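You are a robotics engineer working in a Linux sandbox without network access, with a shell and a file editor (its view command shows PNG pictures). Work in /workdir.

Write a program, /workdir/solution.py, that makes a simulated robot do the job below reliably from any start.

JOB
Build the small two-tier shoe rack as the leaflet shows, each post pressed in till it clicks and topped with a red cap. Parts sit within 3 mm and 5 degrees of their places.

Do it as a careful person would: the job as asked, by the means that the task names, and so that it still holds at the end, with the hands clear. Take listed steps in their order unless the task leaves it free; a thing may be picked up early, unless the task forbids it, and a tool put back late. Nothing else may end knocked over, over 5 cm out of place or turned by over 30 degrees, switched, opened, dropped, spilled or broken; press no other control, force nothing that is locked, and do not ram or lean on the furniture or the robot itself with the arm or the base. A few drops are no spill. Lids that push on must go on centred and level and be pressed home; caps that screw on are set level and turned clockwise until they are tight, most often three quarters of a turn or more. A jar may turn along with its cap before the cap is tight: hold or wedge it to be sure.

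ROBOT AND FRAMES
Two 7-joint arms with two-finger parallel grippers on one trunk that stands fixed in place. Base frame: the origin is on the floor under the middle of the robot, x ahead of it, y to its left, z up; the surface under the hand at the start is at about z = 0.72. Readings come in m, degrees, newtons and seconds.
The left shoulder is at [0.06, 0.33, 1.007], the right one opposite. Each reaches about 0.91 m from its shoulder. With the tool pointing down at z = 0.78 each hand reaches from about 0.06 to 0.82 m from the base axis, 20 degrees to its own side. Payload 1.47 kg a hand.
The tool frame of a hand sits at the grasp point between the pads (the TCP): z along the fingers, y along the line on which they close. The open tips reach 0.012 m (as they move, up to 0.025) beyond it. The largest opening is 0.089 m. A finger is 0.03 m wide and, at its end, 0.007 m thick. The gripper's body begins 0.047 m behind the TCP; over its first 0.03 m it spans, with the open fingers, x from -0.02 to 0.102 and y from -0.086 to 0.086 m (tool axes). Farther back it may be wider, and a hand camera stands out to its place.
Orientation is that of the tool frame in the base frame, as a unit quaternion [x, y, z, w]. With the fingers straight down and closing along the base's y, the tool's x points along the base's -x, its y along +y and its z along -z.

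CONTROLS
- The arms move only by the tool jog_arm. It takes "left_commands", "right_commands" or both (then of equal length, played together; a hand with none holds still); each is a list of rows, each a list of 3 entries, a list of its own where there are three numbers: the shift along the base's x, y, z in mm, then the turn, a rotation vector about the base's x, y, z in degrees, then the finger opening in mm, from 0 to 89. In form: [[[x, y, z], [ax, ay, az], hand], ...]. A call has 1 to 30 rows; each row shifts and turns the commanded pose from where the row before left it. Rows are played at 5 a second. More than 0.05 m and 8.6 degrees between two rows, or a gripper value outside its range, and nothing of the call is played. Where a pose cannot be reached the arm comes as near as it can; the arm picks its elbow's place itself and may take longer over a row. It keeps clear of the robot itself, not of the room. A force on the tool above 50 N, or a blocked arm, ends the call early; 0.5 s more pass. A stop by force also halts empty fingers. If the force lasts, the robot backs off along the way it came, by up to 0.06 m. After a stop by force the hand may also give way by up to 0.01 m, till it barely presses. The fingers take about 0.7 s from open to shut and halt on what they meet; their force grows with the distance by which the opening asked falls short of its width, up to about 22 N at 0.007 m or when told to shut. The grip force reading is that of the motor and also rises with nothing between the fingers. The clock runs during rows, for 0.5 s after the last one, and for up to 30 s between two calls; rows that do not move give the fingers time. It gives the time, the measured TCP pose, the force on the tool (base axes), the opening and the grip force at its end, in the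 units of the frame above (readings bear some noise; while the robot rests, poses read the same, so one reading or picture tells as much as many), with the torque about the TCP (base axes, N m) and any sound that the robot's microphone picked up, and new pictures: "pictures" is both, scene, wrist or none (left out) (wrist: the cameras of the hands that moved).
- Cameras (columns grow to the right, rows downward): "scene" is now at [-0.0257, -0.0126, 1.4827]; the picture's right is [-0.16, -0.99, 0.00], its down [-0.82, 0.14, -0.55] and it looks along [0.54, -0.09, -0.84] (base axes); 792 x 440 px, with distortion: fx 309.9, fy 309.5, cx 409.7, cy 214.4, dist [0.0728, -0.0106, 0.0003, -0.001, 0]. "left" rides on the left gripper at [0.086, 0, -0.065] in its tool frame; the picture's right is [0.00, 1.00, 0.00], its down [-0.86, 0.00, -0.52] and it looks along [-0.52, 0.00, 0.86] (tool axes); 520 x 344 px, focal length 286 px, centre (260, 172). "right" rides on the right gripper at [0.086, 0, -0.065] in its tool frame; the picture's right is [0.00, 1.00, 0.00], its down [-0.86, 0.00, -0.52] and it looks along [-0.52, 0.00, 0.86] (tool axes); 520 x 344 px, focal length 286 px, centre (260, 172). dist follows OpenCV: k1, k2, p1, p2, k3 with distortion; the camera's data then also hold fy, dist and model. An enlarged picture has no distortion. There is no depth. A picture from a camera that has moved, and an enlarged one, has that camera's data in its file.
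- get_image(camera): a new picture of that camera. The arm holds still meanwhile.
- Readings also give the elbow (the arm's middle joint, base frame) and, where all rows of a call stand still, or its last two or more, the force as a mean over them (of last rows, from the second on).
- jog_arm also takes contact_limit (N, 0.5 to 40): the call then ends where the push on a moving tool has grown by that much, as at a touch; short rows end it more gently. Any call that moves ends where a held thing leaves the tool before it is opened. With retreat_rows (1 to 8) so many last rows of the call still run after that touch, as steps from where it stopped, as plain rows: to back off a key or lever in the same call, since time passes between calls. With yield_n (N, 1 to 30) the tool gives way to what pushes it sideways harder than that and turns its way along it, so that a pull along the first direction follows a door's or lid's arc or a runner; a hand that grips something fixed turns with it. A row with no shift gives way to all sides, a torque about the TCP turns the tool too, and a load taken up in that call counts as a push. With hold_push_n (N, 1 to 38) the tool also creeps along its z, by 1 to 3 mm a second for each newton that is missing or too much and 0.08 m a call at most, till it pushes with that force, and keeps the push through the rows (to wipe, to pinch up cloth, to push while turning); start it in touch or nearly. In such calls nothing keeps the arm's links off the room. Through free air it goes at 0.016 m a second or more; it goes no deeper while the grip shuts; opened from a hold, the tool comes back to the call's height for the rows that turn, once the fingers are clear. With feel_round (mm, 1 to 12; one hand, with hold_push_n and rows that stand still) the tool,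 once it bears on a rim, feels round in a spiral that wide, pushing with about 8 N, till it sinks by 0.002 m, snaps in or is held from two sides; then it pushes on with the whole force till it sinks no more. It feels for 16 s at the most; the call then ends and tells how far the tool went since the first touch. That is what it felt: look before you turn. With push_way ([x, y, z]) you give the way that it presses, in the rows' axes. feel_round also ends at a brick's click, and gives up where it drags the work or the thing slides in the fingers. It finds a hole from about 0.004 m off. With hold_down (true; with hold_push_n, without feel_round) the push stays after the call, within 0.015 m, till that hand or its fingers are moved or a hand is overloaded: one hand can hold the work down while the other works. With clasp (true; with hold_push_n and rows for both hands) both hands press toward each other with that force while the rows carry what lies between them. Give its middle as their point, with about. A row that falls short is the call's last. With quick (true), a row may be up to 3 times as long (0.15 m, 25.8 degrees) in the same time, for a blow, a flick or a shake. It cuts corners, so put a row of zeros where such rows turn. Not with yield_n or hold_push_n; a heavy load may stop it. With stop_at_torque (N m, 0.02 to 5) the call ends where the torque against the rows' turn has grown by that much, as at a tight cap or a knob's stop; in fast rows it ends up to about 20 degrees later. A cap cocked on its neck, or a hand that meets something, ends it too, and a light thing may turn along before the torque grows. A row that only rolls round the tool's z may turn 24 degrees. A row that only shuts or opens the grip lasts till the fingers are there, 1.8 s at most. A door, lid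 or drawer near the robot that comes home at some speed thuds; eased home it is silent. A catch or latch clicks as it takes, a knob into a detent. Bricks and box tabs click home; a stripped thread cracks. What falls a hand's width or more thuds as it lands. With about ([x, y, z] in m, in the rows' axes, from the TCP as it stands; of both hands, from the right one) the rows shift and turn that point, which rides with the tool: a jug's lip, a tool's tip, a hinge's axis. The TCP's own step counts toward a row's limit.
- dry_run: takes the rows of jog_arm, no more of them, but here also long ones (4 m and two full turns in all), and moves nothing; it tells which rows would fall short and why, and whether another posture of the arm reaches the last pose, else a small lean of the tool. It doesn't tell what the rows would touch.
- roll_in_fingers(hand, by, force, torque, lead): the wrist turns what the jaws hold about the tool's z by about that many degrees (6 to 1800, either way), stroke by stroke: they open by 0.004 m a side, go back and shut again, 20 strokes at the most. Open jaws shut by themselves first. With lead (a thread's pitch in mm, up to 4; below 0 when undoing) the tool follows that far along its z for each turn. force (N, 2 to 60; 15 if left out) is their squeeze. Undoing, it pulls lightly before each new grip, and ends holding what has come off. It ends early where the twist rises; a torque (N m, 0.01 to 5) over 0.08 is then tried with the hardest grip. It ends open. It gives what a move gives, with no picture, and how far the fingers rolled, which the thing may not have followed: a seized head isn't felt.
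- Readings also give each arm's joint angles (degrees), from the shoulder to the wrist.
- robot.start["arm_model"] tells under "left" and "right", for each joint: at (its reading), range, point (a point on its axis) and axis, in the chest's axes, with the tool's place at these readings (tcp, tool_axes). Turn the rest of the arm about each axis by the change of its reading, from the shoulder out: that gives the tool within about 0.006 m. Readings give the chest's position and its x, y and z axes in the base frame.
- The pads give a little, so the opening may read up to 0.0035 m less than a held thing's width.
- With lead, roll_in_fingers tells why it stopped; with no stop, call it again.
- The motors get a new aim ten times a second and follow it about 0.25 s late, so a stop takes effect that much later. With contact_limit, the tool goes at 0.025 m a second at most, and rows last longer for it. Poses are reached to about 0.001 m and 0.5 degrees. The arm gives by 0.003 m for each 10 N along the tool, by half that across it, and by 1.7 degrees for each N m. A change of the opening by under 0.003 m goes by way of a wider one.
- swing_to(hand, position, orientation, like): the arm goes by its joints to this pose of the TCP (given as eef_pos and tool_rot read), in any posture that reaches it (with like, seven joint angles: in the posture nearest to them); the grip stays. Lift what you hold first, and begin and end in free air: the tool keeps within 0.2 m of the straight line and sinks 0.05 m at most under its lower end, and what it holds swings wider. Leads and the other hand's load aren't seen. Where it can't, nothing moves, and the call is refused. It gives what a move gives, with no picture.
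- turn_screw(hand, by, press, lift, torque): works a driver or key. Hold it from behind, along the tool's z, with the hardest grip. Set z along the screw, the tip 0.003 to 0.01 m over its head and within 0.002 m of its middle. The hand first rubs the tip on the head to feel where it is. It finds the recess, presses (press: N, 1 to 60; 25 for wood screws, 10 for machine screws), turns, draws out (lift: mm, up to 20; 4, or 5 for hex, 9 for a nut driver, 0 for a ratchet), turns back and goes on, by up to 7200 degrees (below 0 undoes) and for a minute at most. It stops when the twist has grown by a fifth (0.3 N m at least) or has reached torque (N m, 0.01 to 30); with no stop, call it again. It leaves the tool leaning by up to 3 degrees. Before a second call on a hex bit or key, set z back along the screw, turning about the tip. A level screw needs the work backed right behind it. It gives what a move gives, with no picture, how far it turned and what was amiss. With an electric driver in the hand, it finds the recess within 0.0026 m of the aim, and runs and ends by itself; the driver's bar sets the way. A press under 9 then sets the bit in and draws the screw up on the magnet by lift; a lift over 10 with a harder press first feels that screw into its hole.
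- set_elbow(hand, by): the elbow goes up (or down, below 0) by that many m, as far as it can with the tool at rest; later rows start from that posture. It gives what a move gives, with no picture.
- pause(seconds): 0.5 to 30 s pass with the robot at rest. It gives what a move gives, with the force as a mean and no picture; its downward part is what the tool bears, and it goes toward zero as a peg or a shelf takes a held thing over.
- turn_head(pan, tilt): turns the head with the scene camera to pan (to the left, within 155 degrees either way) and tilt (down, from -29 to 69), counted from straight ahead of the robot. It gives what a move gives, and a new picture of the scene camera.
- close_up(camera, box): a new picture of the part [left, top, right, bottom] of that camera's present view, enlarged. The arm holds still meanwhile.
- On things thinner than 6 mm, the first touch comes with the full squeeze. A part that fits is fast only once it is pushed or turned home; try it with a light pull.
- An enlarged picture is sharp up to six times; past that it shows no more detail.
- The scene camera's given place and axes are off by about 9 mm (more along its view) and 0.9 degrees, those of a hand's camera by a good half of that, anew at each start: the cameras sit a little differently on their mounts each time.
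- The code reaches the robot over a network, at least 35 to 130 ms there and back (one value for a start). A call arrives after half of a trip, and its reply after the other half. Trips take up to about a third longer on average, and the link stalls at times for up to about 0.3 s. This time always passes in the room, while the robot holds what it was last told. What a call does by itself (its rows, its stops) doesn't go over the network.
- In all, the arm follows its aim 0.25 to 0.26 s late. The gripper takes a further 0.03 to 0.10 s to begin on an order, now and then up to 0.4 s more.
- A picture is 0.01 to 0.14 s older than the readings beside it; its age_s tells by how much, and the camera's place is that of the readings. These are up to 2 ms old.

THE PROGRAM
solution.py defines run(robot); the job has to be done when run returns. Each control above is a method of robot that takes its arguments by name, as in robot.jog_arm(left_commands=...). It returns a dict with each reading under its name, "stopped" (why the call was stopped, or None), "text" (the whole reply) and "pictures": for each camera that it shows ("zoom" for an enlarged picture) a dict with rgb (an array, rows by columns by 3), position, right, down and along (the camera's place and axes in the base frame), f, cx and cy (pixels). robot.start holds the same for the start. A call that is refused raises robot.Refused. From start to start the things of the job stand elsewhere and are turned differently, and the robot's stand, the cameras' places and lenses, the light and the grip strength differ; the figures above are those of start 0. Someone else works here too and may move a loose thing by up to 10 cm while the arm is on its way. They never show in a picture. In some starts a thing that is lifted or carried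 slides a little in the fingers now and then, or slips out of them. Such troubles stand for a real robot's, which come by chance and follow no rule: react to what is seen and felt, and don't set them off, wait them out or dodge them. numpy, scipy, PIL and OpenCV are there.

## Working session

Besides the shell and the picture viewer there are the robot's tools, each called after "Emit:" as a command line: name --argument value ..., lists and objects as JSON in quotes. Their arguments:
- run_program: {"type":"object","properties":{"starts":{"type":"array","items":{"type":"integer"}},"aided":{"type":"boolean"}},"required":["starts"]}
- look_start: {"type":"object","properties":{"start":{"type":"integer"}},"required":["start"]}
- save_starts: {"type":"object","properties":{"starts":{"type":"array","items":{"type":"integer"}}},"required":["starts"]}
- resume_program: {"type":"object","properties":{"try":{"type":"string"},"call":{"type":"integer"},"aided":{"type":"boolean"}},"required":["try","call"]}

Start 0 reads:
time: 0.0
left_eef_pos: [0.4624, 0.0206, 0.977]
left_tool_rot: [0.0, 1.0, 0.0, 0.0]
left_contact_force: [-0.1, -0.5, 0.1]
left_ft_torque: [0.0, -0.02, 0.0]
left_opening: 0.0888
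left_finger_force: 0.0
left_joint angles: [22.3, 7.1, 16.1, 107.1, -2.1, 66.1, -140.9]
left_elbow: [0.1339, 0.2817, 1.2913]
right_eef_pos: [0.4764, -0.4348, 0.9814]
right_tool_rot: [0.0, 1.0, 0.0, 0.0]
right_contact_force: [-0.2, 0.9, 0.6]
right_ft_torque: [0.04, -0.02, -0.01]
right_opening: 0.0888
right_finger_force: 0.0
right_joint angles: [-71.2, -14.0, 53.0, 123.2, 12.2, 65.9, 155.9]
right_elbow: [0.0883, -0.2757, 1.298]
chest position: [-0.0002, -0.0, 1.0069]
chest axes: [[1.0, 0.0, 0.0], [0.0, 1.0, 0.0], [0.0, 0.0, 1.0]]
head pan, tilt: [-9.4, 56.7]
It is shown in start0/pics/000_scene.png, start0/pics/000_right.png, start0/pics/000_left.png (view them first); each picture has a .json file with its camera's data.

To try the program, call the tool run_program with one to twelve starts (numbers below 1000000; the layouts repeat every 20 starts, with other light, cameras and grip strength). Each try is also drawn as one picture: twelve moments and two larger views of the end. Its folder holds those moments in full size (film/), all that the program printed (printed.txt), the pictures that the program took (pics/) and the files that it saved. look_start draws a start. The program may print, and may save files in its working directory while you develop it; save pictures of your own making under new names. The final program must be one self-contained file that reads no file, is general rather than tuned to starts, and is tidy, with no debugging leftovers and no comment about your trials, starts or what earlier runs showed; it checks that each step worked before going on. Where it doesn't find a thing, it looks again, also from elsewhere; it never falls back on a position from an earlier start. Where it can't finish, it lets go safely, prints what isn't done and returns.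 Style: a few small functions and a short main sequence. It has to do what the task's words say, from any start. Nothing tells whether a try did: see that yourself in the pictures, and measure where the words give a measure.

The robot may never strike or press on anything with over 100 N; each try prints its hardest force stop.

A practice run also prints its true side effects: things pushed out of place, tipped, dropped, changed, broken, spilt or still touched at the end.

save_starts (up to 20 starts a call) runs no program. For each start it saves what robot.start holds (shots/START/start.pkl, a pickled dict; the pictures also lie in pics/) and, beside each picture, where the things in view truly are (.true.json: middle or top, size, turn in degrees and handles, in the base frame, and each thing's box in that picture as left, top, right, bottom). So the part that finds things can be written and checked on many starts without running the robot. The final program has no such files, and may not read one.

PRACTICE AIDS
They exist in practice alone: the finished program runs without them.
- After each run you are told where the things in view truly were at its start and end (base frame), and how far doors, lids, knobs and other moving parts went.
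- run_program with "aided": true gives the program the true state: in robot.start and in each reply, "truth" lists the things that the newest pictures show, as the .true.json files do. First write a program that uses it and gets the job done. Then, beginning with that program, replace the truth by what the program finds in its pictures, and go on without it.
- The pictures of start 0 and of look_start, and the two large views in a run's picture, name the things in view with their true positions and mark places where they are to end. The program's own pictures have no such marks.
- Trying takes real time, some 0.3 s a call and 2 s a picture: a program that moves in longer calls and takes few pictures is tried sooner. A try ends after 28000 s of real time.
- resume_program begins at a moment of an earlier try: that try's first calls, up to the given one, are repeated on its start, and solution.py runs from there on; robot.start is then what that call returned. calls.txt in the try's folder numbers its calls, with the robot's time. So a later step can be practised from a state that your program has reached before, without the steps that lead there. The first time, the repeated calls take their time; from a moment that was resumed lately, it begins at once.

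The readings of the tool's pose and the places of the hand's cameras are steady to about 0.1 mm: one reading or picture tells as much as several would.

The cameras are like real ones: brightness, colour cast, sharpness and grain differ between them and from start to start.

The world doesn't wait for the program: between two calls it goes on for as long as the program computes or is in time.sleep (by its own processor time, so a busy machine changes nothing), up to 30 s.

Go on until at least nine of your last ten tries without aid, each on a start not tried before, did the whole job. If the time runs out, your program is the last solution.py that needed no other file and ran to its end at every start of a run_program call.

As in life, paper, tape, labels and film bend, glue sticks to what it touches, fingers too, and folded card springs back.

```bash
cd /workdir; ls -laR . | head -50; cat start0/pics/*.json; nproc; free -g; python3 -V
```

```text
.:
total 16
drwxr-xr-x  4 agent agent 4096 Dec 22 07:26 .
drwxr-xr-x 22 root  root  4096 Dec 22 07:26 ..
drwxr-xr-x  2 agent agent 4096 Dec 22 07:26 pics
drwxr-xr-x  3 agent agent 4096 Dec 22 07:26 start0

./pics:
total 8
drwxr-xr-x 2 agent agent 4096 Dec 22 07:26 .
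drwxr-xr-x 4 agent agent 4096 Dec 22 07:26 ..

./start0:
total 12
drwxr-xr-x 3 agent agent 4096 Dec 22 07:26 .
drwxr-xr-x 4 agent agent 4096 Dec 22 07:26 ..
drwxr-xr-x 2 agent agent 4096 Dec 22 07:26 pics

./start0/pics:
total 948
drwxr-xr-x 2 agent agent   4096 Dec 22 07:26 .
drwxr-xr-x 3 agent agent   4096 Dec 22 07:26 ..
-rw-r--r-- 1 agent agent    196 Jan  1  1970 000_left.json
-rw-r--r-- 1 agent agent 238829 Jan  1  1970 000_left.png
-rw-r--r-- 1 agent agent    197 Jan  1  1970 000_right.json
-rw-r--r-- 1 agent agent 252876 Jan  1  1970 000_right.png
-rw-r--r-- 1 agent agent    277 Jan  1  1970 000_scene.json
-rw-r--r-- 1 agent agent 453889 Jan  1  1970 000_scene.png
{"position": [0.376, 0.0209, 1.0415], "right": [-0.0011, 1.0, -0.0011], "down": [0.8558, 0.0015, 0.5172], "along": [0.5172, -0.0004, -0.8558], "f": 285.6, "cx": 260.0, "cy": 172.0, "age_s": 0.042}{"position": [0.3902, -0.4348, 1.0458], "right": [-0.0009, 1.0, -0.0015], "down": [0.8558, 0.0015, 0.5172], "along": [0.5172, -0.0008, -0.8558], "f": 285.6, "cx": 260.0, "cy": 172.0, "age_s": 0.03}{"position": [-0.0257, -0.0126, 1.4827], "right": [-0.1626, -0.9867, 0.0], "down": [-0.825, 0.1359, -0.5485], "along": [0.5412, -0.0892, -0.8362], "f": 309.9, "cx": 409.7, "cy": 214.4, "fy": 309.5, "dist": [0.0728, -0.0106, 0.0003, -0.001, 0], "model": "radial", "age_s": 0.05}2
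               total        used        free      shared  buff/cache   available
Mem:               3           0           3           0           0           3
Swap:              0           0           0
Python 3.13.15
```

View /workdir/start0/pics/000_scene.png

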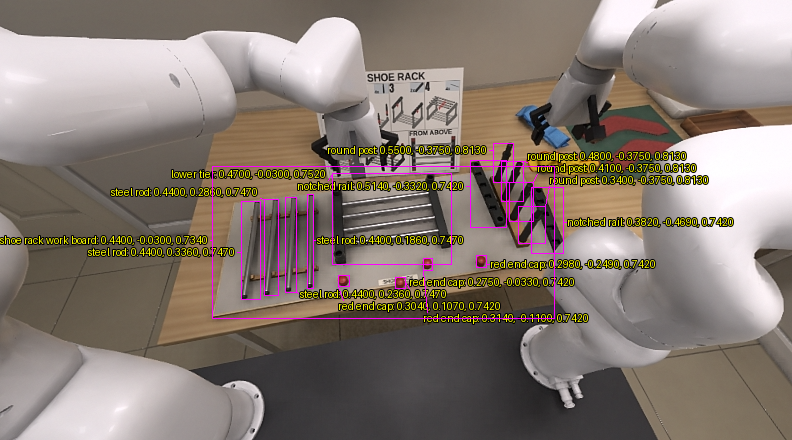

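View /workdir/start0/pics/000_right.png

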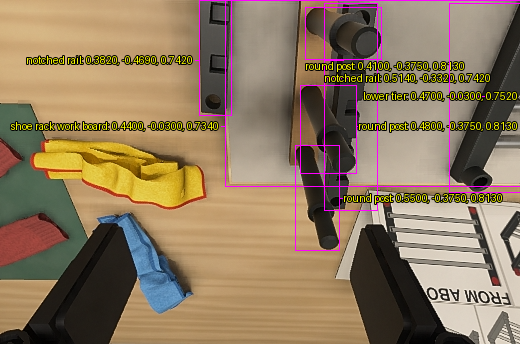

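View /workdir/start0/pics/000_left.png

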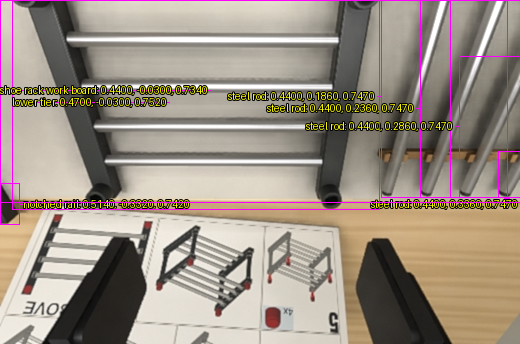

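Emit:
save_starts --starts '[0,1,2,3,4,5,6,7,8,9,10,11,12,13,14,15,16,17,18,19]'

```text
shots/0: start.pkl, pics/000_scene.true.json, pics/000_right.true.json, pics/000_left.true.json
shots/1: start.pkl, pics/000_scene.true.json, pics/000_right.true.json, pics/000_left.true.json
shots/2: start.pkl, pics/000_scene.true.json, pics/000_right.true.json, pics/000_left.true.json
shots/3: start.pkl, pics/000_scene.true.json, pics/000_right.true.json, pics/000_left.true.json
shots/4: start.pkl, pics/000_scene.true.json, pics/000_right.true.json, pics/000_left.true.json
shots/5: start.pkl, pics/000_scene.true.json, pics/000_right.true.json, pics/000_left.true.json
shots/6: start.pkl, pics/000_scene.true.json, pics/000_right.true.json, pics/000_left.true.json
shots/7: start.pkl, pics/000_scene.true.json, pics/000_right.true.json, pics/000_left.true.json
shots/8: start.pkl, pics/000_scene.true.json, pics/000_right.true.json, pics/000_left.true.json
shots/9: start.pkl, pics/000_scene.true.json, pics/000_right.true.json, pics/000_left.true.json
shots/10: start.pkl, pics/000_scene.true.json, pics/000_right.true.json, pics/000_left.true.json
shots/11: start.pkl, pics/000_scene.true.json, pics/000_right.true.json, pics/000_left.true.json
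shots/12: start.pkl, pics/000_scene.true.json, pics/000_right.true.json, pics/000_left.true.json
shots/13: start.pkl, pics/000_scene.true.json, pics/000_right.true.json, pics/000_left.true.json
shots/14: start.pkl, pics/000_scene.true.json, pics/000_right.true.json, pics/000_left.true.json
shots/15: start.pkl, pics/000_scene.true.json, pics/000_right.true.json, pics/000_left.true.json
shots/16: start.pkl, pics/000_scene.true.json, pics/000_right.true.json, pics/000_left.true.json
shots/17: start.pkl, pics/000_scene.true.json, pics/000_right.true.json, pics/000_left.true.json
shots/18: start.pkl, pics/000_scene.true.json, pics/000_right.true.json, pics/000_left.true.json
shots/19: start.pkl, pics/000_scene.true.json, pics/000_right.true.json, pics/000_left.true.json
```

Emit:
look_start --start 1

```text
time: 0.0
left_eef_pos: [0.4284, 0.2563, 1.0386]
left_tool_rot: [0.0, 1.0, 0.0, 0.0]
left_contact_force: [-0.2, 0.0, -0.6]
left_ft_torque: [0.0, 0.0, -0.01]
left_opening: 0.0889
left_finger_force: 0.1
left_joint angles: [70.6, -32.2, -46.7, 124.1, -23.2, 80.1, -147.1]
left_elbow: [0.0553, 0.4616, 1.2745]
right_eef_pos: [0.6131, -0.2265, 0.9868]
right_tool_rot: [0.0, 1.0, 0.0, 0.0]
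right_contact_force: [-1.0, 0.1, -0.7]
right_ft_torque: [0.02, -0.04, 0.03]
right_opening: 0.0889
right_finger_force: 0.0
right_joint angles: [-29.9, 24.4, 50.2, 91.0, -19.3, 73.7, -156.8]
right_elbow: [0.2098, -0.3713, 1.2621]
chest position: [0.0, -0.0001, 1.0069]
chest axes: [[1.0, 0.0004, 0.0], [-0.0004, 1.0, 0.0], [0.0, 0.0, 1.0]]
head pan, tilt: [7.4, 57.5]
pictures: runs/002_start1/pics/000_scene.png, runs/002_start1/pics/000_right.png, runs/002_start1/pics/000_left.png
```

```bash
cd /workdir; ls shots/0 shots/0/pics; cat shots/0/pics/000_scene.true.json; python3 -c "
import pickle
d=pickle.load(open('shots/0/start.pkl','rb'))
for k,v in d.items():
    if k!='pictures': print(k,':',v)
for k,v in d['pictures'].items(): print(k,{a:(b if a!='rgb' else b.shape) for a,b in v.items()})
"
```

```text
shots/0:
pics
start.pkl

shots/0/pics:
000_left.json
000_left.png
000_left.true.json
000_right.json
000_right.png
000_right.true.json
000_scene.json
000_scene.png
000_scene.true.json
{"time_s": 0.0, "things": [{"name": "notched rail", "centre": [0.382, -0.469, 0.742], "size": [0.027, 0.237, 0.022], "yaw": 85.0, "tilt": 0, "foot_top_z": [0.731, 0.753], "box": [531, 187, 563, 253]}, {"name": "notched rail", "centre": [0.514, -0.332, 0.742], "size": [0.027, 0.237, 0.022], "yaw": 92.0, "tilt": 0, "foot_top_z": [0.731, 0.753], "box": [470, 160, 506, 227]}, {"name": "steel rod", "centre": [0.44, 0.186, 0.747], "size": [0.285, 0.013, 0.013], "yaw": 0.0, "tilt": 11, "foot_top_z": [0.74, 0.755], "box": [307, 194, 313, 288]}, {"name": "steel rod", "centre": [0.44, 0.236, 0.747], "size": [0.285, 0.013, 0.013], "yaw": 0.0, "tilt": 11, "foot_top_z": [0.74, 0.755], "box": [285, 197, 296, 292]}, {"name": "steel rod", "centre": [0.44, 0.286, 0.747], "size": [0.285, 0.013, 0.013], "yaw":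 0.0, "tilt": 11, "foot_top_z": [0.74, 0.755], "box": [264, 199, 278, 295]}, {"name": "steel rod", "centre": [0.44, 0.336, 0.747], "size": [0.285, 0.013, 0.013], "yaw": 0.0, "tilt": 11, "foot_top_z": [0.74, 0.755], "box": [241, 201, 260, 299]}, {"name": "red end cap", "centre": [0.275, -0.033, 0.742], "size": [0.024, 0.024, 0.023], "yaw": -86.0, "tilt": 0, "foot_top_z": [0.731, 0.754], "box": [395, 277, 405, 288]}, {"name": "red end cap", "centre": [0.304, 0.107, 0.742], "size": [0.024, 0.024, 0.023], "yaw": -153.0, "tilt": 0, "foot_top_z": [0.731, 0.754], "box": [338, 275, 349, 286]}, {"name": "red end cap", "centre": [0.314, -0.11, 0.742], "size": [0.024, 0.024, 0.023], "yaw": -21.0, "tilt": 0, "foot_top_z": [0.731, 0.754], "box": [423, 258, 432, 270]}, {"name": "red end cap", "centre": [0.298, -0.249, 0.742], "size": [0.024, 0.024, 0.023], "yaw": -161.0, "tilt": 0, "foot_top_z": [0.731, 0.754], "box": [476, 255, 486, 267]}, {"name": "round post", "centre": [0.34, -0.375, 0.813], "size": [0.023, 0.023, 0.163], "yaw": -90.0, "tilt": 0, "foot_top_z": [0.732, 0.895], "box": [518, 206, 545, 243]}, {"name": "round post", "centre": [0.41, -0.375, 0.813], "size": [0.023, 0.023, 0.163], "yaw": -90.0, "tilt": 0, "foot_top_z": [0.732, 0.895], "box": [509, 182, 533, 221]}, {"name": "round post", "centre": [0.48, -0.375, 0.813], "size": [0.023, 0.023, 0.163], "yaw": -90.0, "tilt": 0, "foot_top_z": [0.732, 0.895], "box": [501, 161, 523, 201]}, {"name": "round post", "centre": [0.55, -0.375, 0.813], "size": [0.023, 0.023, 0.163], "yaw": -90.0, "tilt": 0, "foot_top_z": [0.732, 0.895], "box": [493, 143, 513, 182]}, {"name": "lower tier", "centre": [0.47, -0.03, 0.752], "size": [0.306, 0.236, 0.042], "yaw": -90.0, "tilt": 0, "foot_top_z": [0.731, 0.773], "box": [332, 173, 451, 264]}, {"name":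 "shoe rack work board", "centre": [0.44, -0.03, 0.734], "size": [0.88, 0.335, 0.029], "yaw": -90.0, "tilt": 0, "foot_top_z": [0.72, 0.749], "box": [212, 166, 554, 318]}]}stopped : None
text : time: 0.0
left_eef_pos: [0.4624, 0.0206, 0.977]
left_tool_rot: [0.0, 1.0, 0.0, 0.0]
left_contact_force: [-0.1, -0.5, 0.1]
left_ft_torque: [0.0, -0.02, 0.0]
left_opening: 0.0888
left_finger_force: 0.0
left_joint angles: [22.3, 7.1, 16.1, 107.1, -2.1, 66.1, -140.9]
left_elbow: [0.1339, 0.2817, 1.2913]
right_eef_pos: [0.4764, -0.4348, 0.9814]
right_tool_rot: [0.0, 1.0, 0.0, 0.0]
right_contact_force: [-0.2, 0.9, 0.6]
right_ft_torque: [0.04, -0.02, -0.01]
right_opening: 0.0888
right_finger_force: 0.0
right_joint angles: [-71.2, -14.0, 53.0, 123.2, 12.2, 65.9, 155.9]
right_elbow: [0.0883, -0.2757, 1.298]
chest position: [-0.0002, -0.0, 1.0069]
chest axes: [[1.0, 0.0, 0.0], [0.0, 1.0, 0.0], [0.0, 0.0, 1.0]]
head pan, tilt: [-9.4, 56.7]
time : 0.0
left_eef_pos : [0.4624, 0.0206, 0.977]
left_tool_rot : [0.0, 1.0, 0.0, 0.0]
left_contact_force : [-0.1, -0.5, 0.1]
left_ft_torque : [0.0, -0.02, 0.0]
left_opening : 0.0888
left_finger_force : 0.0
left_joint angles : [22.3, 7.1, 16.1, 107.1, -2.1, 66.1, -140.9]
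left_elbow : [0.1339, 0.2817, 1.2913]
right_eef_pos : [0.4764, -0.4348, 0.9814]
right_tool_rot : [0.0, 1.0, 0.0, 0.0]
right_contact_force : [-0.2, 0.9, 0.6]
right_ft_torque : [0.04, -0.02, -0.01]
right_opening : 0.0888
right_finger_force : 0.0
right_joint angles : [-71.2, -14.0, 53.0, 123.2, 12.2, 65.9, 155.9]
right_elbow : [0.0883, -0.2757, 1.298]
chest position : [-0.0002, -0.0, 1.0069]
chest axes : [[1.0, 0.0, 0.0], [0.0, 1.0, 0.0], [0.0, 0.0, 1.0]]
head pan, tilt : [-9.4, 56.7]
arm_model : {'left': {'at': [22.31, 7.11, 16.08, 107.06, -2.15, 66.12, -140.86], 'range': [[-175.0, 175.0], [-116.0, 118.0], [-175.0, 175.0], [-3.0, 181.0], [-175.0, 175.0], [-95.0, 178.0], [-175.0, 175.0]], 'point': [[0.06, 0.33, 0.0], [0.06, 0.33, 0.0], [0.0935, 0.3162, 0.2907], [0.1343, 0.2838, 0.2845], [0.4034, 0.0686, 0.2167], [0.4034, 0.0686, 0.2167], [0.4623, 0.0206, 0.1197]], 'axis': [[0.0, 0.0, -1.0], [0.3797, 0.9251, 0.0], [-0.1145, 0.047, -0.9923], [0.619, 0.7846, -0.0343], [-0.7092, 0.5772, 0.4048], [0.6312, 0.7756, 0.0], [0.0, 0.0, 1.0]], 'slides': [False, False, False, False, False, False, False], 'tcp': [0.4623, 0.0206, -0.0301], 'tool_axes': [[-1.0, 0.0001, 0.0], [0.0001, 1.0, 0.0], [0.0, 0.0, -1.0]]}, 'right': {'at': [-71.18, -14.01, 52.98, 123.16, 12.2, 65.85, 155.91], 'range': [[-175.0, 175.0], [-116.0, 118.0], [-175.0, 175.0], [-3.0, 181.0], [-175.0, 175.0], [-95.0, 178.0], [-175.0, 175.0]], 'point': [[0.06, -0.33, 0.0], [0.06, -0.33, 0.0], [0.0371, -0.2629, 0.2843], [0.0867, -0.2784, 0.2919], [0.407, -0.4037, 0.2211], [0.407, -0.4037, 0.2211], [0.4764, -0.4347, 0.1241]], 'axis': [[0.0, 0.0, 1.0], [0.9466, 0.3225, 0.0], [-0.0781, 0.2291, 0.9703], [0.32, 0.9275, -0.1933], [0.8331, -0.3726, -0.4087], [0.4081, 0.9129, -0.0004], [0.0002, -0.0005, -1.0]], 'slides': [False, False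, False, False, False, False, False], 'tcp': [0.4764, -0.4348, -0.0257], 'tool_axes': [[-1.0, 0.0, -0.0002], [0.0, 1.0, -0.0005], [0.0002, -0.0005, -1.0]]}}
scene {'position': array([-0.0257, -0.0126,  1.4827]), 'right': array([-0.1626, -0.9867,  0.    ]), 'down': array([-0.825 ,  0.1359, -0.5485]), 'along': array([ 0.5412, -0.0892, -0.8362]), 'f': 309.9, 'cx': 409.7, 'cy': 214.4, 'fy': 309.5, 'dist': array([ 0.0728, -0.0106,  0.0003, -0.001 ,  0.    ]), 'model': 'radial', 'age_s': 0.05, 'rgb': (440, 792, 3)}
right {'position': array([ 0.3902, -0.4348,  1.0458]), 'right': array([-9.0e-04,  1.0e+00, -1.5e-03]), 'down': array([0.8558, 0.0015, 0.5172]), 'along': array([ 5.172e-01, -8.000e-04, -8.558e-01]), 'f': 285.6, 'cx': 260.0, 'cy': 172.0, 'age_s': 0.03, 'rgb': (344, 520, 3)}
left {'position': array([0.376 , 0.0209, 1.0415]), 'right': array([-0.0011,  1.    , -0.0011]), 'down': array([0.8558, 0.0015, 0.5172]), 'along': array([ 5.172e-01, -4.000e-04, -8.558e-01]), 'f': 285.6, 'cx': 260.0, 'cy': 172.0, 'age_s': 0.042, 'rgb': (344, 520, 3)}
```

View /workdir/runs/002_start1/pics/000_scene.png

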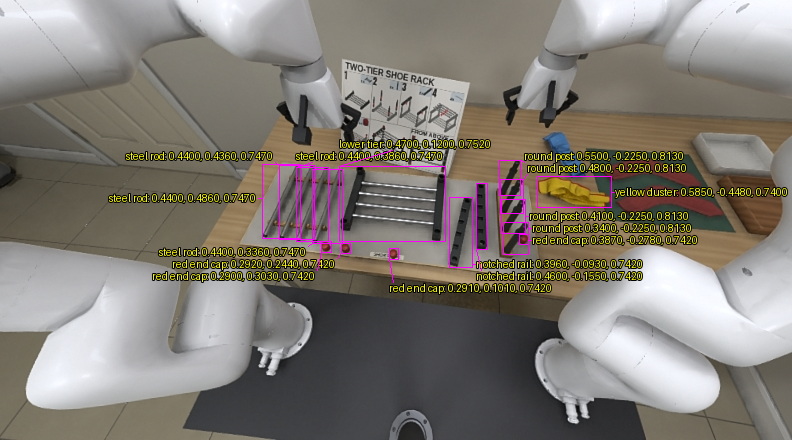

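```bash
cd /workdir; cat > lay.py <<'E'
import json,pickle
for s in range(20):
    T={}
    for c in ['scene','left','right']:
        for t in json.load(open(f'shots/{s}/pics/000_{c}.true.json'))['things']:
            T[(t['name'],tuple(t['centre']))]=t
    d=pickle.load(open(f'shots/{s}/start.pkl','rb'))
    print('==',s,d['left_eef_pos'],d['right_eef_pos'],d['head pan, tilt'],d['chest position'],d['chest axes'][0])
    by={}
    for (n,c),t in T.items(): by.setdefault(n,[]).append(t)
    for n,l in by.items():
        print('  ',n,[(*t['centre'],t['yaw']) if n not in('red end cap','round post') else tuple(t['centre'][:2]) for t in l], l[0]['size'] if s<3 or n not in ('red end cap',) else '')
E
python3 lay.py
```

```text
== 0 [0.4624, 0.0206, 0.977] [0.4764, -0.4348, 0.9814] [-9.4, 56.7] [-0.0002, -0.0, 1.0069] [1.0, 0.0, 0.0]
   notched rail [(0.382, -0.469, 0.742, 85.0), (0.514, -0.332, 0.742, 92.0)] [0.027, 0.237, 0.022]
   steel rod [(0.44, 0.186, 0.747, 0.0), (0.44, 0.236, 0.747, 0.0), (0.44, 0.286, 0.747, 0.0), (0.44, 0.336, 0.747, 0.0)] [0.285, 0.013, 0.013]
   red end cap [(0.275, -0.033), (0.304, 0.107), (0.314, -0.11), (0.298, -0.249)] [0.024, 0.024, 0.023]
   round post [(0.34, -0.375), (0.41, -0.375), (0.48, -0.375), (0.55, -0.375)] [0.023, 0.023, 0.163]
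   lower tier [(0.47, -0.03, 0.752, -90.0)] [0.306, 0.236, 0.042]
   shoe rack work board [(0.44, -0.03, 0.734, -90.0)] [0.88, 0.335, 0.029]
== 1 [0.4284, 0.2563, 1.0386] [0.6131, -0.2265, 0.9868] [7.4, 57.5] [0.0, -0.0001, 1.0069] [1.0, 0.0004, 0.0]
   notched rail [(0.396, -0.093, 0.742, 81.0), (0.46, -0.155, 0.742, 90.0)] [0.027, 0.237, 0.022]
   steel rod [(0.44, 0.336, 0.747, 0.0), (0.44, 0.386, 0.747, 0.0), (0.44, 0.436, 0.747, 0.0), (0.44, 0.486, 0.747, 0.0)] [0.285, 0.013, 0.013]
   red end cap [(0.292, 0.244), (0.29, 0.303), (0.291, 0.101), (0.387, -0.278)] [0.024, 0.024, 0.023]
   round post [(0.34, -0.225), (0.41, -0.225), (0.48, -0.225), (0.55, -0.225)] [0.023, 0.023, 0.163]
   lower tier [(0.47, 0.12, 0.752, -90.0)] [0.306, 0.236, 0.042]Traceback (most recent call last):
  File "/workdir/lay.py", line 12, in <module>
    print('  ',n,[(*t['centre'],t['yaw']) if n not in('red end cap','round post') else tuple(t['centre'][:2]) for t in l], l[0]['size'] if s<3 or n not in ('red end cap',) else '')
                                ~^^^^^^^
KeyError: 'yaw'
```

```bash
cd /workdir; sed -i "s/t\['yaw'\]/t.get('yaw')/; s/l\[0\]\['size'\] if s<3 or n not in ('red end cap',) else ''/''/" lay.py; python3 lay.py | sed 's/, 0.742,/,/g; s/, 0.747,/,/g'
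```

```text
== 0 [0.4624, 0.0206, 0.977] [0.4764, -0.4348, 0.9814] [-9.4, 56.7] [-0.0002, -0.0, 1.0069] [1.0, 0.0, 0.0]
   notched rail [(0.382, -0.469, 85.0), (0.514, -0.332, 92.0)] 
   steel rod [(0.44, 0.186, 0.0), (0.44, 0.236, 0.0), (0.44, 0.286, 0.0), (0.44, 0.336, 0.0)] 
   red end cap [(0.275, -0.033), (0.304, 0.107), (0.314, -0.11), (0.298, -0.249)] 
   round post [(0.34, -0.375), (0.41, -0.375), (0.48, -0.375), (0.55, -0.375)] 
   lower tier [(0.47, -0.03, 0.752, -90.0)] 
   shoe rack work board [(0.44, -0.03, 0.734, -90.0)] 
== 1 [0.4284, 0.2563, 1.0386] [0.6131, -0.2265, 0.9868] [7.4, 57.5] [0.0, -0.0001, 1.0069] [1.0, 0.0004, 0.0]
   notched rail [(0.396, -0.093, 81.0), (0.46, -0.155, 90.0)] 
   steel rod [(0.44, 0.336, 0.0), (0.44, 0.386, 0.0), (0.44, 0.436, 0.0), (0.44, 0.486, 0.0)] 
   red end cap [(0.292, 0.244), (0.29, 0.303), (0.291, 0.101), (0.387, -0.278)] 
   round post [(0.34, -0.225), (0.41, -0.225), (0.48, -0.225), (0.55, -0.225)] 
   lower tier [(0.47, 0.12, 0.752, -90.0)] 
   yellow duster [(0.585, -0.448, 0.74, None)] 
== 2 [0.386, 0.0665, 1.0572] [0.4814, -0.4022, 0.994] [-1.4, 58.0] [0.0001, -0.0001, 1.0071] [1.0, 0.0, 0.0]
   notched rail [(0.478, -0.297, 90.0), (0.51, -0.427, -85.0)] 
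   steel rod [(0.44, 0.186, 0.0), (0.44, 0.236, 0.0), (0.44, 0.286, 0.0), (0.44, 0.336, 0.0)] 
   red end cap [(0.305, -0.07), (0.314, 0.142), (0.287, -0.301), (0.498, -0.229)] 
   round post [(0.34, -0.375), (0.41, -0.375), (0.48, -0.375), (0.55, -0.375)] 
   yellow duster [(0.585, -0.598, 0.74, None)] 
   lower tier [(0.47, -0.03, 0.752, -90.0)] 
== 3 [0.3889, 0.0459, 1.0496] [0.4438, -0.2367, 1.0699] [-0.3, 56.9] [-0.0002, 0.0001, 1.0072] [1.0, 0.0004, 0.0]
   notched rail [(0.401, -0.404, 84.0), (0.46, -0.255, 90.0)] 
   steel rod [(0.44, 0.236, 0.0), (0.44, 0.286, 0.0), (0.44, 0.336, 0.0), (0.44, 0.386, 0.0)] 
   red end cap [(0.315, 0.157), (0.279, -0.252), (0.3, -0.107), (0.291, -0.187)] 
   round post [(0.34, -0.325), (0.41, -0.325), (0.48, -0.325), (0.55, -0.325)] 
   lower tier [(0.47, 0.02, 0.752, -90.0)] 
   shoe rack work board [(0.44, 0.02, 0.734, -90.0)] 
== 4 [0.4578, 0.1896, 1.0116] [0.4355, -0.1571, 1.0214] [7.6, 58.7] [0.0001, -0.0, 1.0071] [1.0, 0.0004, 0.0]
   notched rail [(0.383, -0.34, 84.0), (0.46, -0.205, 90.0)] 
   steel rod [(0.44, 0.286, 0.0), (0.44, 0.336, 0.0), (0.44, 0.386, 0.0), (0.44, 0.436, 0.0)] 
   red end cap [(0.352, 0.249), (0.295, 0.095), (0.276, -0.06), (0.504, -0.139)] 
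   round post [(0.34, -0.275), (0.41, -0.275), (0.48, -0.275), (0.55, -0.275)] 
   lower tier [(0.47, 0.07, 0.752, -90.0)] 
   shoe rack work board [(0.44, 0.07, 0.734, -90.0)] 
== 5 [0.4321, 0.1653, 1.0145] [0.4249, -0.1836, 1.0368] [1.7, 54.8] [0.0, 0.0001, 1.007] [1.0, 0.0004, 0.0]
   notched rail [(0.51, -0.19, -90.0), (0.675, -0.255, 0.741, 79.0)] 
   steel rod [(0.49, 0.236, 0.0), (0.49, 0.286, 0.0), (0.49, 0.336, 0.0), (0.49, 0.386, 0.0)] 
   red end cap [(0.331, 0.118), (0.336, 0.194), (0.369, 0.02), (0.347, -0.112)] 
   round post [(0.39, -0.325), (0.46, -0.325), (0.53, -0.325), (0.6, -0.325)] 
   lower tier [(0.52, 0.02, 0.752, -90.0)] 
   shoe rack work board [(0.49, 0.02, 0.734, -90.0)] 
== 6 [0.4562, 0.0786, 1.0192] [0.3726, -0.2743, 1.0707] [-6.0, 56.6] [0.0002, -0.0, 1.0069] [1.0, 0.0004, 0.0]
   notched rail [(0.46, -0.24, -90.0), (0.537, -0.47, -96.0)] 
   steel rod [(0.44, 0.186, 0.0), (0.44, 0.236, 0.0), (0.44, 0.286, 0.0), (0.44, 0.336, 0.0)] 
   red end cap [(0.283, 0.061), (0.304, -0.283), (0.317, 0.144), (0.287, -0.185)] 
   round post [(0.34, -0.375), (0.41, -0.375), (0.48, -0.375), (0.55, -0.375)] 
   lower tier [(0.47, -0.03, 0.752, -90.0)] 
   shoe rack work board [(0.44, -0.03, 0.734, -90.0)] 
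== 7 [0.3746, 0.1137, 1.0683] [0.4102, -0.2137, 1.0594] [7.8, 61.2] [0.0001, -0.0001, 1.007] [1.0, 0.0004, 0.0]
   notched rail [(0.41, -0.14, -90.0), (0.469, -0.227, 89.0)] 
   steel rod [(0.39, 0.286, 0.0), (0.39, 0.336, 0.0), (0.39, 0.386, 0.0), (0.39, 0.436, 0.0)] 
   red end cap [(0.232, -0.147), (0.241, 0.211), (0.29, -0.228), (0.266, 0.032)] 
   round post [(0.29, -0.275), (0.36, -0.275), (0.43, -0.275), (0.5, -0.275)] 
   lower tier [(0.42, 0.07, 0.752, -90.0)] 
   shoe rack work board [(0.39, 0.07, 0.734, -90.0)] 
== 8 [0.5764, 0.2039, 0.9838] [0.4151, -0.2046, 1.0566] [3.7, 60.4] [-0.0001, 0.0, 1.0069] [1.0, 0.0004, 0.0]
   notched rail [(0.41, -0.14, -90.0), (0.41, -0.205, 90.0)] 
   steel rod [(0.39, 0.286, 0.0), (0.39, 0.336, 0.0), (0.39, 0.386, 0.0), (0.39, 0.436, 0.0)] 
   red end cap [(0.227, 0.155), (0.252, 0.061), (0.251, 0.006), (0.298, -0.319)] 
   round post [(0.29, -0.275), (0.36, -0.275), (0.43, -0.275), (0.5, -0.275)] 
   leaflet [(0.683, 0.02, 0.853, -86.0)] 
   lower tier [(0.42, 0.07, 0.752, -90.0)] 
== 9 [0.4192, 0.1965, 1.0581] [0.3367, -0.6197, 1.0321] [-3.5, 50.2] [-0.0, -0.0001, 1.0071] [1.0, 0.0004, 0.0]
   notched rail [(0.736, -0.228, 92.0), (0.733, -0.28, 87.0)] 
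   steel rod [(0.59, 0.236, 0.0), (0.59, 0.286, 0.0), (0.59, 0.336, 0.0), (0.59, 0.386, 0.0)] 
   red end cap [(0.445, -0.153), (0.459, -0.066), (0.453, 0.099), (0.436, 0.197)] 
   round post [(0.49, -0.325), (0.56, -0.325), (0.63, -0.325), (0.7, -0.325)] 
   lower tier [(0.62, 0.02, 0.752, -90.0)] 
   shoe rack work board [(0.59, 0.02, 0.734, -90.0)] 
== 10 [0.4894, 0.3178, 1.0304] [0.4446, -0.1283, 1.0412] [5.3, 60.4] [0.0, -0.0001, 1.007] [1.0, 0.0, 0.0]
   notched rail [(0.41, -0.19, -90.0), (0.353, -0.254, -100.0)] 
   steel rod [(0.39, 0.236, 0.0), (0.39, 0.286, 0.0), (0.39, 0.336, 0.0), (0.39, 0.386, 0.0)] 
   red end cap [(0.391, 0.452), (0.245, -0.066), (0.308, 0.2), (0.229, 0.132)] 
   round post [(0.29, -0.325), (0.36, -0.325), (0.43, -0.325), (0.5, -0.325)] 
   lower tier [(0.42, 0.02, 0.752, -90.0)] 
   shoe rack work board [(0.39, 0.02, 0.734, -90.0)] 
== 11 [0.4538, 0.0915, 1.0046] [0.4086, -0.2747, 1.0575] [0.9, 60.5] [-0.0, -0.0001, 1.0071] [1.0, 0.0004, 0.0]
   notched rail [(0.41, -0.19, -90.0), (0.474, -0.241, -91.0)] 
   steel rod [(0.39, 0.236, 0.0), (0.39, 0.286, 0.0), (0.39, 0.336, 0.0), (0.39, 0.386, 0.0)] 
   red end cap [(0.258, 0.067), (0.248, 0.179), (0.228, 0.12), (0.237, -0.198)] 
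   round post [(0.29, -0.325), (0.36, -0.325), (0.43, -0.325), (0.5, -0.325)] 
   lower tier [(0.42, 0.02, 0.752, -90.0)] 
   shoe rack work board [(0.39, 0.02, 0.734, -90.0)] 
== 12 [0.3854, 0.0687, 1.0582] [0.4691, -0.2836, 1.0268] [1.1, 59.7] [0.0001, -0.0001, 1.007] [1.0, 0.0004, 0.0]
   notched rail [(0.41, -0.19, -90.0), (0.41, -0.255, 90.0)] 
   steel rod [(0.39, 0.236, 0.0), (0.39, 0.286, 0.0), (0.39, 0.336, 0.0), (0.39, 0.386, 0.0)] 
   red end cap [(0.242, -0.125), (0.237, 0.025), (0.227, -0.209), (0.224, -0.022)] 
   round post [(0.29, -0.325), (0.36, -0.325), (0.43, -0.325), (0.5, -0.325)] 
   lower tier [(0.42, 0.02, 0.752, -90.0)] 
   shoe rack work board [(0.39, 0.02, 0.734, -90.0)] 
== 13 [0.4282, 0.1755, 1.0174] [0.3998, -0.2331, 1.0432] [-6.4, 50.0] [-0.0001, 0.0001, 1.0069] [1.0, 0.0004, 0.0]
   notched rail [(0.61, -0.19, -90.0), (0.543, -0.395, -76.0)] 
   steel rod [(0.59, 0.236, 0.0), (0.59, 0.286, 0.0), (0.59, 0.336, 0.0), (0.59, 0.386, 0.0)] 
   red end cap [(0.473, 0.062), (0.429, -0.179), (0.436, 0.015), (0.445, -0.086)] 
   round post [(0.49, -0.325), (0.56, -0.325), (0.63, -0.325), (0.7, -0.325)] 
   lower tier [(0.62, 0.02, 0.752, -90.0)] 
   shoe rack work board [(0.59, 0.02, 0.734, -90.0)] 
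== 14 [0.4475, 0.2401, 1.0365] [0.448, -0.1164, 1.0216] [1.4, 54.9] [-0.0001, -0.0001, 1.0071] [1.0, 0.0, 0.0]
   notched rail [(0.51, -0.19, -90.0), (0.629, -0.248, 95.0)] 
   steel rod [(0.49, 0.236, 0.0), (0.49, 0.286, 0.0), (0.49, 0.336, 0.0), (0.49, 0.386, 0.0)] 
   red end cap [(0.61, 0.198), (0.328, 0.058), (0.329, -0.256), (0.355, 0.177)] 
   round post [(0.39, -0.325), (0.46, -0.325), (0.53, -0.325), (0.6, -0.325)] 
   lower tier [(0.52, 0.02, 0.752, -90.0)] 
   shoe rack work board [(0.49, 0.02, 0.734, -90.0)] 
== 15 [0.3999, 0.2331, 1.0339] [0.3793, -0.0971, 1.0703] [16.2, 58.5] [-0.0, -0.0, 1.007] [1.0, 0.0, 0.0]
   notched rail [(0.46, -0.09, -90.0), (0.46, -0.155, 90.0)] 
   steel rod [(0.44, 0.336, 0.0), (0.44, 0.386, 0.0), (0.44, 0.436, 0.0), (0.44, 0.486, 0.0)] 
   red end cap [(0.288, 0.295), (0.282, 0.2), (0.346, 0.303), (0.28, -0.155)] 
   round post [(0.34, -0.225), (0.41, -0.225), (0.48, -0.225), (0.55, -0.225)] 
   lower tier [(0.47, 0.12, 0.752, -90.0)] 
   shoe rack work board [(0.44, 0.12, 0.734, -90.0)] 
== 16 [0.4251, 0.1825, 1.056] [0.5951, -0.2896, 0.9998] [10.4, 56.2] [-0.0, -0.0, 1.0071] [1.0, 0.0004, 0.0]
   notched rail [(0.51, -0.14, -90.0), (0.51, -0.205, 90.0)] 
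   steel rod [(0.49, 0.286, 0.0), (0.49, 0.336, 0.0), (0.49, 0.386, 0.0), (0.49, 0.436, 0.0)] 
   red end cap [(0.353, 0.149), (0.356, 0.008), (0.335, 0.053), (0.36, -0.176)] 
   round post [(0.39, -0.275), (0.46, -0.275), (0.53, -0.275), (0.6, -0.275)] 
   yellow duster [(0.635, -0.498, 0.74, None)] 
   lower tier [(0.52, 0.07, 0.752, -90.0)] 
== 17 [0.4467, 0.1209, 1.0047] [0.4321, -0.2391, 1.0238] [-4.7, 54.7] [-0.0, 0.0, 1.007] [1.0, 0.0004, 0.0]
   notched rail [(0.51, -0.19, -90.0), (0.633, -0.259, 83.0)] 
   steel rod [(0.49, 0.236, 0.0), (0.49, 0.286, 0.0), (0.49, 0.336, 0.0), (0.49, 0.386, 0.0)] 
   red end cap [(0.363, -0.134), (0.356, -0.039), (0.369, 0.098), (0.336, -0.223)] 
   round post [(0.39, -0.325), (0.46, -0.325), (0.53, -0.325), (0.6, -0.325)] 
   lower tier [(0.52, 0.02, 0.752, -90.0)] 
   shoe rack work board [(0.49, 0.02, 0.734, -90.0)] 
== 18 [0.5619, 0.175, 0.9805] [0.4317, -0.1666, 1.0207] [-3.6, 54.4] [-0.0, 0.0001, 1.007] [1.0, 0.0004, 0.0]
   notched rail [(0.51, -0.19, -90.0), (0.667, -0.278, 0.741, -85.0)] 
   steel rod [(0.49, 0.236, 0.0), (0.49, 0.286, 0.0), (0.49, 0.336, 0.0), (0.49, 0.386, 0.0)] 
   red end cap [(0.519, 0.201), (0.338, 0.203), (0.342, -0.327), (0.351, -0.038)] 
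   round post [(0.39, -0.325), (0.46, -0.325), (0.53, -0.325), (0.6, -0.325)] 
   lower tier [(0.52, 0.02, 0.752, -90.0)] 
   shoe rack work board [(0.49, 0.02, 0.734, -90.0)] 
== 19 [0.4451, 0.1273, 1.0576] [0.4366, -0.2508, 1.0605] [9.1, 59.0] [-0.0002, 0.0, 1.007] [1.0, 0.0004, 0.0]
   notched rail [(0.461, -0.199, 93.0), (0.399, -0.333, -85.0)] 
   steel rod [(0.44, 0.286, 0.0), (0.44, 0.336, 0.0), (0.44, 0.386, 0.0), (0.44, 0.436, 0.0)] 
   red end cap [(0.274, 0.19), (0.301, 0.09), (0.281, -0.06), (0.294, -0.19)] 
   round post [(0.34, -0.275), (0.41, -0.275), (0.48, -0.275), (0.55, -0.275)] 
   lower tier [(0.47, 0.07, 0.752, -90.0)] 
   shoe rack work board [(0.44, 0.07, 0.734, -90.0)] 
```

```bash
cd /workdir; cat > solution.py <<'E'
import numpy as np, pickle
from scipy.spatial.transform import Rotation as R
def go(robot, st, tl=None, tr=None):
    n=1; d={}
    for h,t in (('left',tl),('right',tr)):
        if t is not None:
            d[h]=(np.array(t)-st[h+'_eef_pos'])*1000
            n=max(n,int(np.ceil(np.linalg.norm(d[h])/40)))
    return robot.jog_arm(**{h+'_commands':[[list(v/n),[0,0,0],89]]*n for h,v in d.items()})
def run(robot):
    st=robot.start
    st=go(robot,st,[0.35,0.55,1.05],[0.35,-0.6,1.05])
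    print(st['text'])
    r=robot.turn_head(pan=0,tilt=50); print(r['text'])
    p=r['pictures']['scene']
    def proj(X):
        d=np.array(X)-p['position']; z=d@p['along']
        return p['cx']+p['f']*(d@p['right'])/z, p['cy']+p['f']*(d@p['down'])/z
    u,v=proj([0.733,-0.08,0.853])
    r=robot.close_up(camera='scene',box=[u-85,v-60,u+85,v+60]); print(r['text']); print({k:(x if k!='rgb' else x.shape) for k,x in r['pictures']['zoom'].items()})
    u,v=proj([0.47,-0.03,0.75])
    r=robot.close_up(camera='scene',box=[u-85,v-60,u+85,v+70])
    u,v=proj([0.45,-0.37,0.78])
    r=robot.close_up(camera='scene',box=[u-75,v-70,u+75,v+70])
    u,v=proj([0.45,0.26,0.75])
    r=robot.close_up(camera='scene',box=[u-75,v-70,u+75,v+70])
E
```

```text
(no output)
```

Emit:
run_program --starts '[0]'

```text
start 0: the program ran to its end; ended at 6 s after 6 calls; force stops 0; side effects: none; picture: runs/003_start0/film.png
truly, at the start (base frame, m): notched rail middle [0.382, -0.469, 0.742], turned 85.0 degrees; notched rail middle [0.514, -0.332, 0.742], turned 92.0 degrees; steel rod middle [0.44, 0.186, 0.747], turned 0.0 degrees; steel rod middle [0.44, 0.236, 0.747], turned 0.0 degrees; steel rod middle [0.44, 0.286, 0.747], turned 0.0 degrees; steel rod middle [0.44, 0.336, 0.747], turned 0.0 degrees; red end cap middle [0.275, -0.033, 0.742], turned -86.0 degrees; red end cap middle [0.304, 0.107, 0.742], turned -153.0 degrees; red end cap middle [0.314, -0.11, 0.742], turned -21.0 degrees; red end cap middle [0.298, -0.249, 0.742], turned -161.0 degrees; round post middle [0.34, -0.375, 0.813], turned -90.0 degrees; round post middle [0.41, -0.375, 0.813], turned -90.0 degrees; round post middle [0.48, -0.375, 0.813], turned -90.0 degrees; round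 post middle [0.55, -0.375, 0.813], turned -90.0 degrees; lower tier middle [0.47, -0.03, 0.752], turned -90.0 degrees; shoe rack work board middle [0.44, -0.03, 0.734], turned -90.0 degrees
truly, at the end (base frame, m): notched rail middle [0.382, -0.469, 0.742], turned 85.0 degrees; notched rail middle [0.514, -0.332, 0.742], turned 92.0 degrees; steel rod middle [0.44, 0.186, 0.747], turned 0.0 degrees; steel rod middle [0.44, 0.236, 0.747], turned 0.0 degrees; steel rod middle [0.44, 0.286, 0.747], turned 0.0 degrees; steel rod middle [0.44, 0.336, 0.747], turned 0.0 degrees; red end cap middle [0.275, -0.033, 0.742], turned -86.0 degrees; red end cap middle [0.304, 0.107, 0.742], turned -153.0 degrees; red end cap middle [0.314, -0.11, 0.742], turned -21.0 degrees; red end cap middle [0.298, -0.249, 0.742], turned -161.0 degrees; round post middle [0.34, -0.375, 0.813], turned -90.0 degrees; round post middle [0.41, -0.375, 0.813], turned -90.0 degrees; round post middle [0.48, -0.375, 0.813], turned -90.0 degrees; round post middle [0.55, -0.375, 0.813], turned -90.0 degrees; yellow duster middle [0.585, -0.598, 0.74], its own corners [[0.63, -0.502, 0.73], [0.6, -0.588, 0.72], [0.557, -0.69, 0.729], [0.575, -0.708, 0.747]], 19% lying open
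time: 4.1
left_eef_pos: [0.3514, 0.5474, 1.0511]
left_tool_rot: [0.0, 1.0, 0.0, 0.0]
left_contact_force: [0.4, -0.2, 0.5]
left_ft_torque: [-0.03, -0.01, -0.01]
left_opening: 0.0888
left_finger_force: 0.1
left_joint angles: [48.7, -56.7, -53.5, 121.3, -42.7, 98.0, -175.2]
left_elbow: [-0.0572, 0.5298, 1.1945]
right_eef_pos: [0.3509, -0.6001, 1.05]
right_tool_rot: [0.0, 1.0, 0.0, 0.0]
right_contact_force: [-0.6, 0.6, -1.4]
right_ft_torque: [0.0, 0.0, -0.03]
right_opening: 0.0888
right_finger_force: 0.1
right_joint angles: [-77.6, -18.8, 29.7, 119.6, 9.4, 77.0, 128.6]
right_elbow: [0.0741, -0.2737, 1.2966]
left joints allow a turn about the tool's z of: [30.0, -360.0]
right joints allow a turn about the tool's z of: [50.0, -310.0]
chest position: [-0.0002, 0.0001, 1.0069]
chest axes: [[1.0, 0.0, 0.0], [0.0, 1.0, -0.0001], [0.0, 0.0001, 1.0]]
head pan, tilt: [-9.4, 56.7]
time: 5.3
left_eef_pos: [0.3515, 0.5473, 1.0512]
left_tool_rot: [0.0, 1.0, 0.0, 0.0]
left_contact_force: [0.0, 0.2, 0.1]
left_ft_torque: [0.01, -0.02, -0.01]
left_opening: 0.0888
left_finger_force: 0.0
left_joint angles: [48.7, -56.7, -53.5, 121.3, -42.7, 98.0, -175.2]
left_elbow: [-0.0572, 0.5298, 1.1945]
right_eef_pos: [0.3509, -0.6001, 1.05]
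right_tool_rot: [0.0, 1.0, 0.0, 0.0]
right_contact_force: [0.1, -0.2, -0.8]
right_ft_torque: [0.02, 0.02, -0.02]
right_opening: 0.0888
right_finger_force: 0.0
right_joint angles: [-77.6, -18.8, 29.7, 119.6, 9.4, 77.0, 128.7]
right_elbow: [0.0741, -0.2737, 1.2966]
chest position: [-0.0002, -0.0, 1.0069]
chest axes: [[1.0, 0.0, 0.0], [0.0, 1.0, 0.0], [0.0, 0.0, 1.0]]
head pan, tilt: [-0.1, 50.0]
3.70 times; it has an f, cx and cy of its own
{'position': array([-1.6700e-02, -2.0000e-04,  1.4923e+00]), 'right': array([-0.0018, -1.    ,  0.    ]), 'down': array([-0.7659,  0.0014, -0.6429]), 'along': array([ 0.6429, -0.0011, -0.7659]), 'f': 1146.2, 'cx': 304.6, 'cy': 411.3, 'age_s': 0.044, 'rgb': (441, 792, 3)}
```

```bash
cd /workdir; ls -R runs/003_start0; cat runs/003_start0/calls.txt
```

```text
runs/003_start0:
calls.txt
film
film.png
pics
printed.txt
solution.py

runs/003_start0/film:
00_0s.png
01_0s.png
02_0s.png
03_5s.png
04_5s.png
05_5s.png
06_5s.png
07_5s.png
08_5s.png
09_6s.png
10_6s.png
11_6s.png

runs/003_start0/pics:
000_left.json
000_left.png
000_right.json
000_right.png
000_scene.json
000_scene.png
002_scene.json
002_scene.png
003_zoom.json
003_zoom.png
004_zoom.json
004_zoom.png
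005_zoom.json
005_zoom.png
006_zoom.json
006_zoom.png
1 4.1 s jog_arm
2 5.3 s turn_head
3 5.4 s close_up
4 5.4 s close_up
5 5.5 s close_up
6 5.6 s close_up
```

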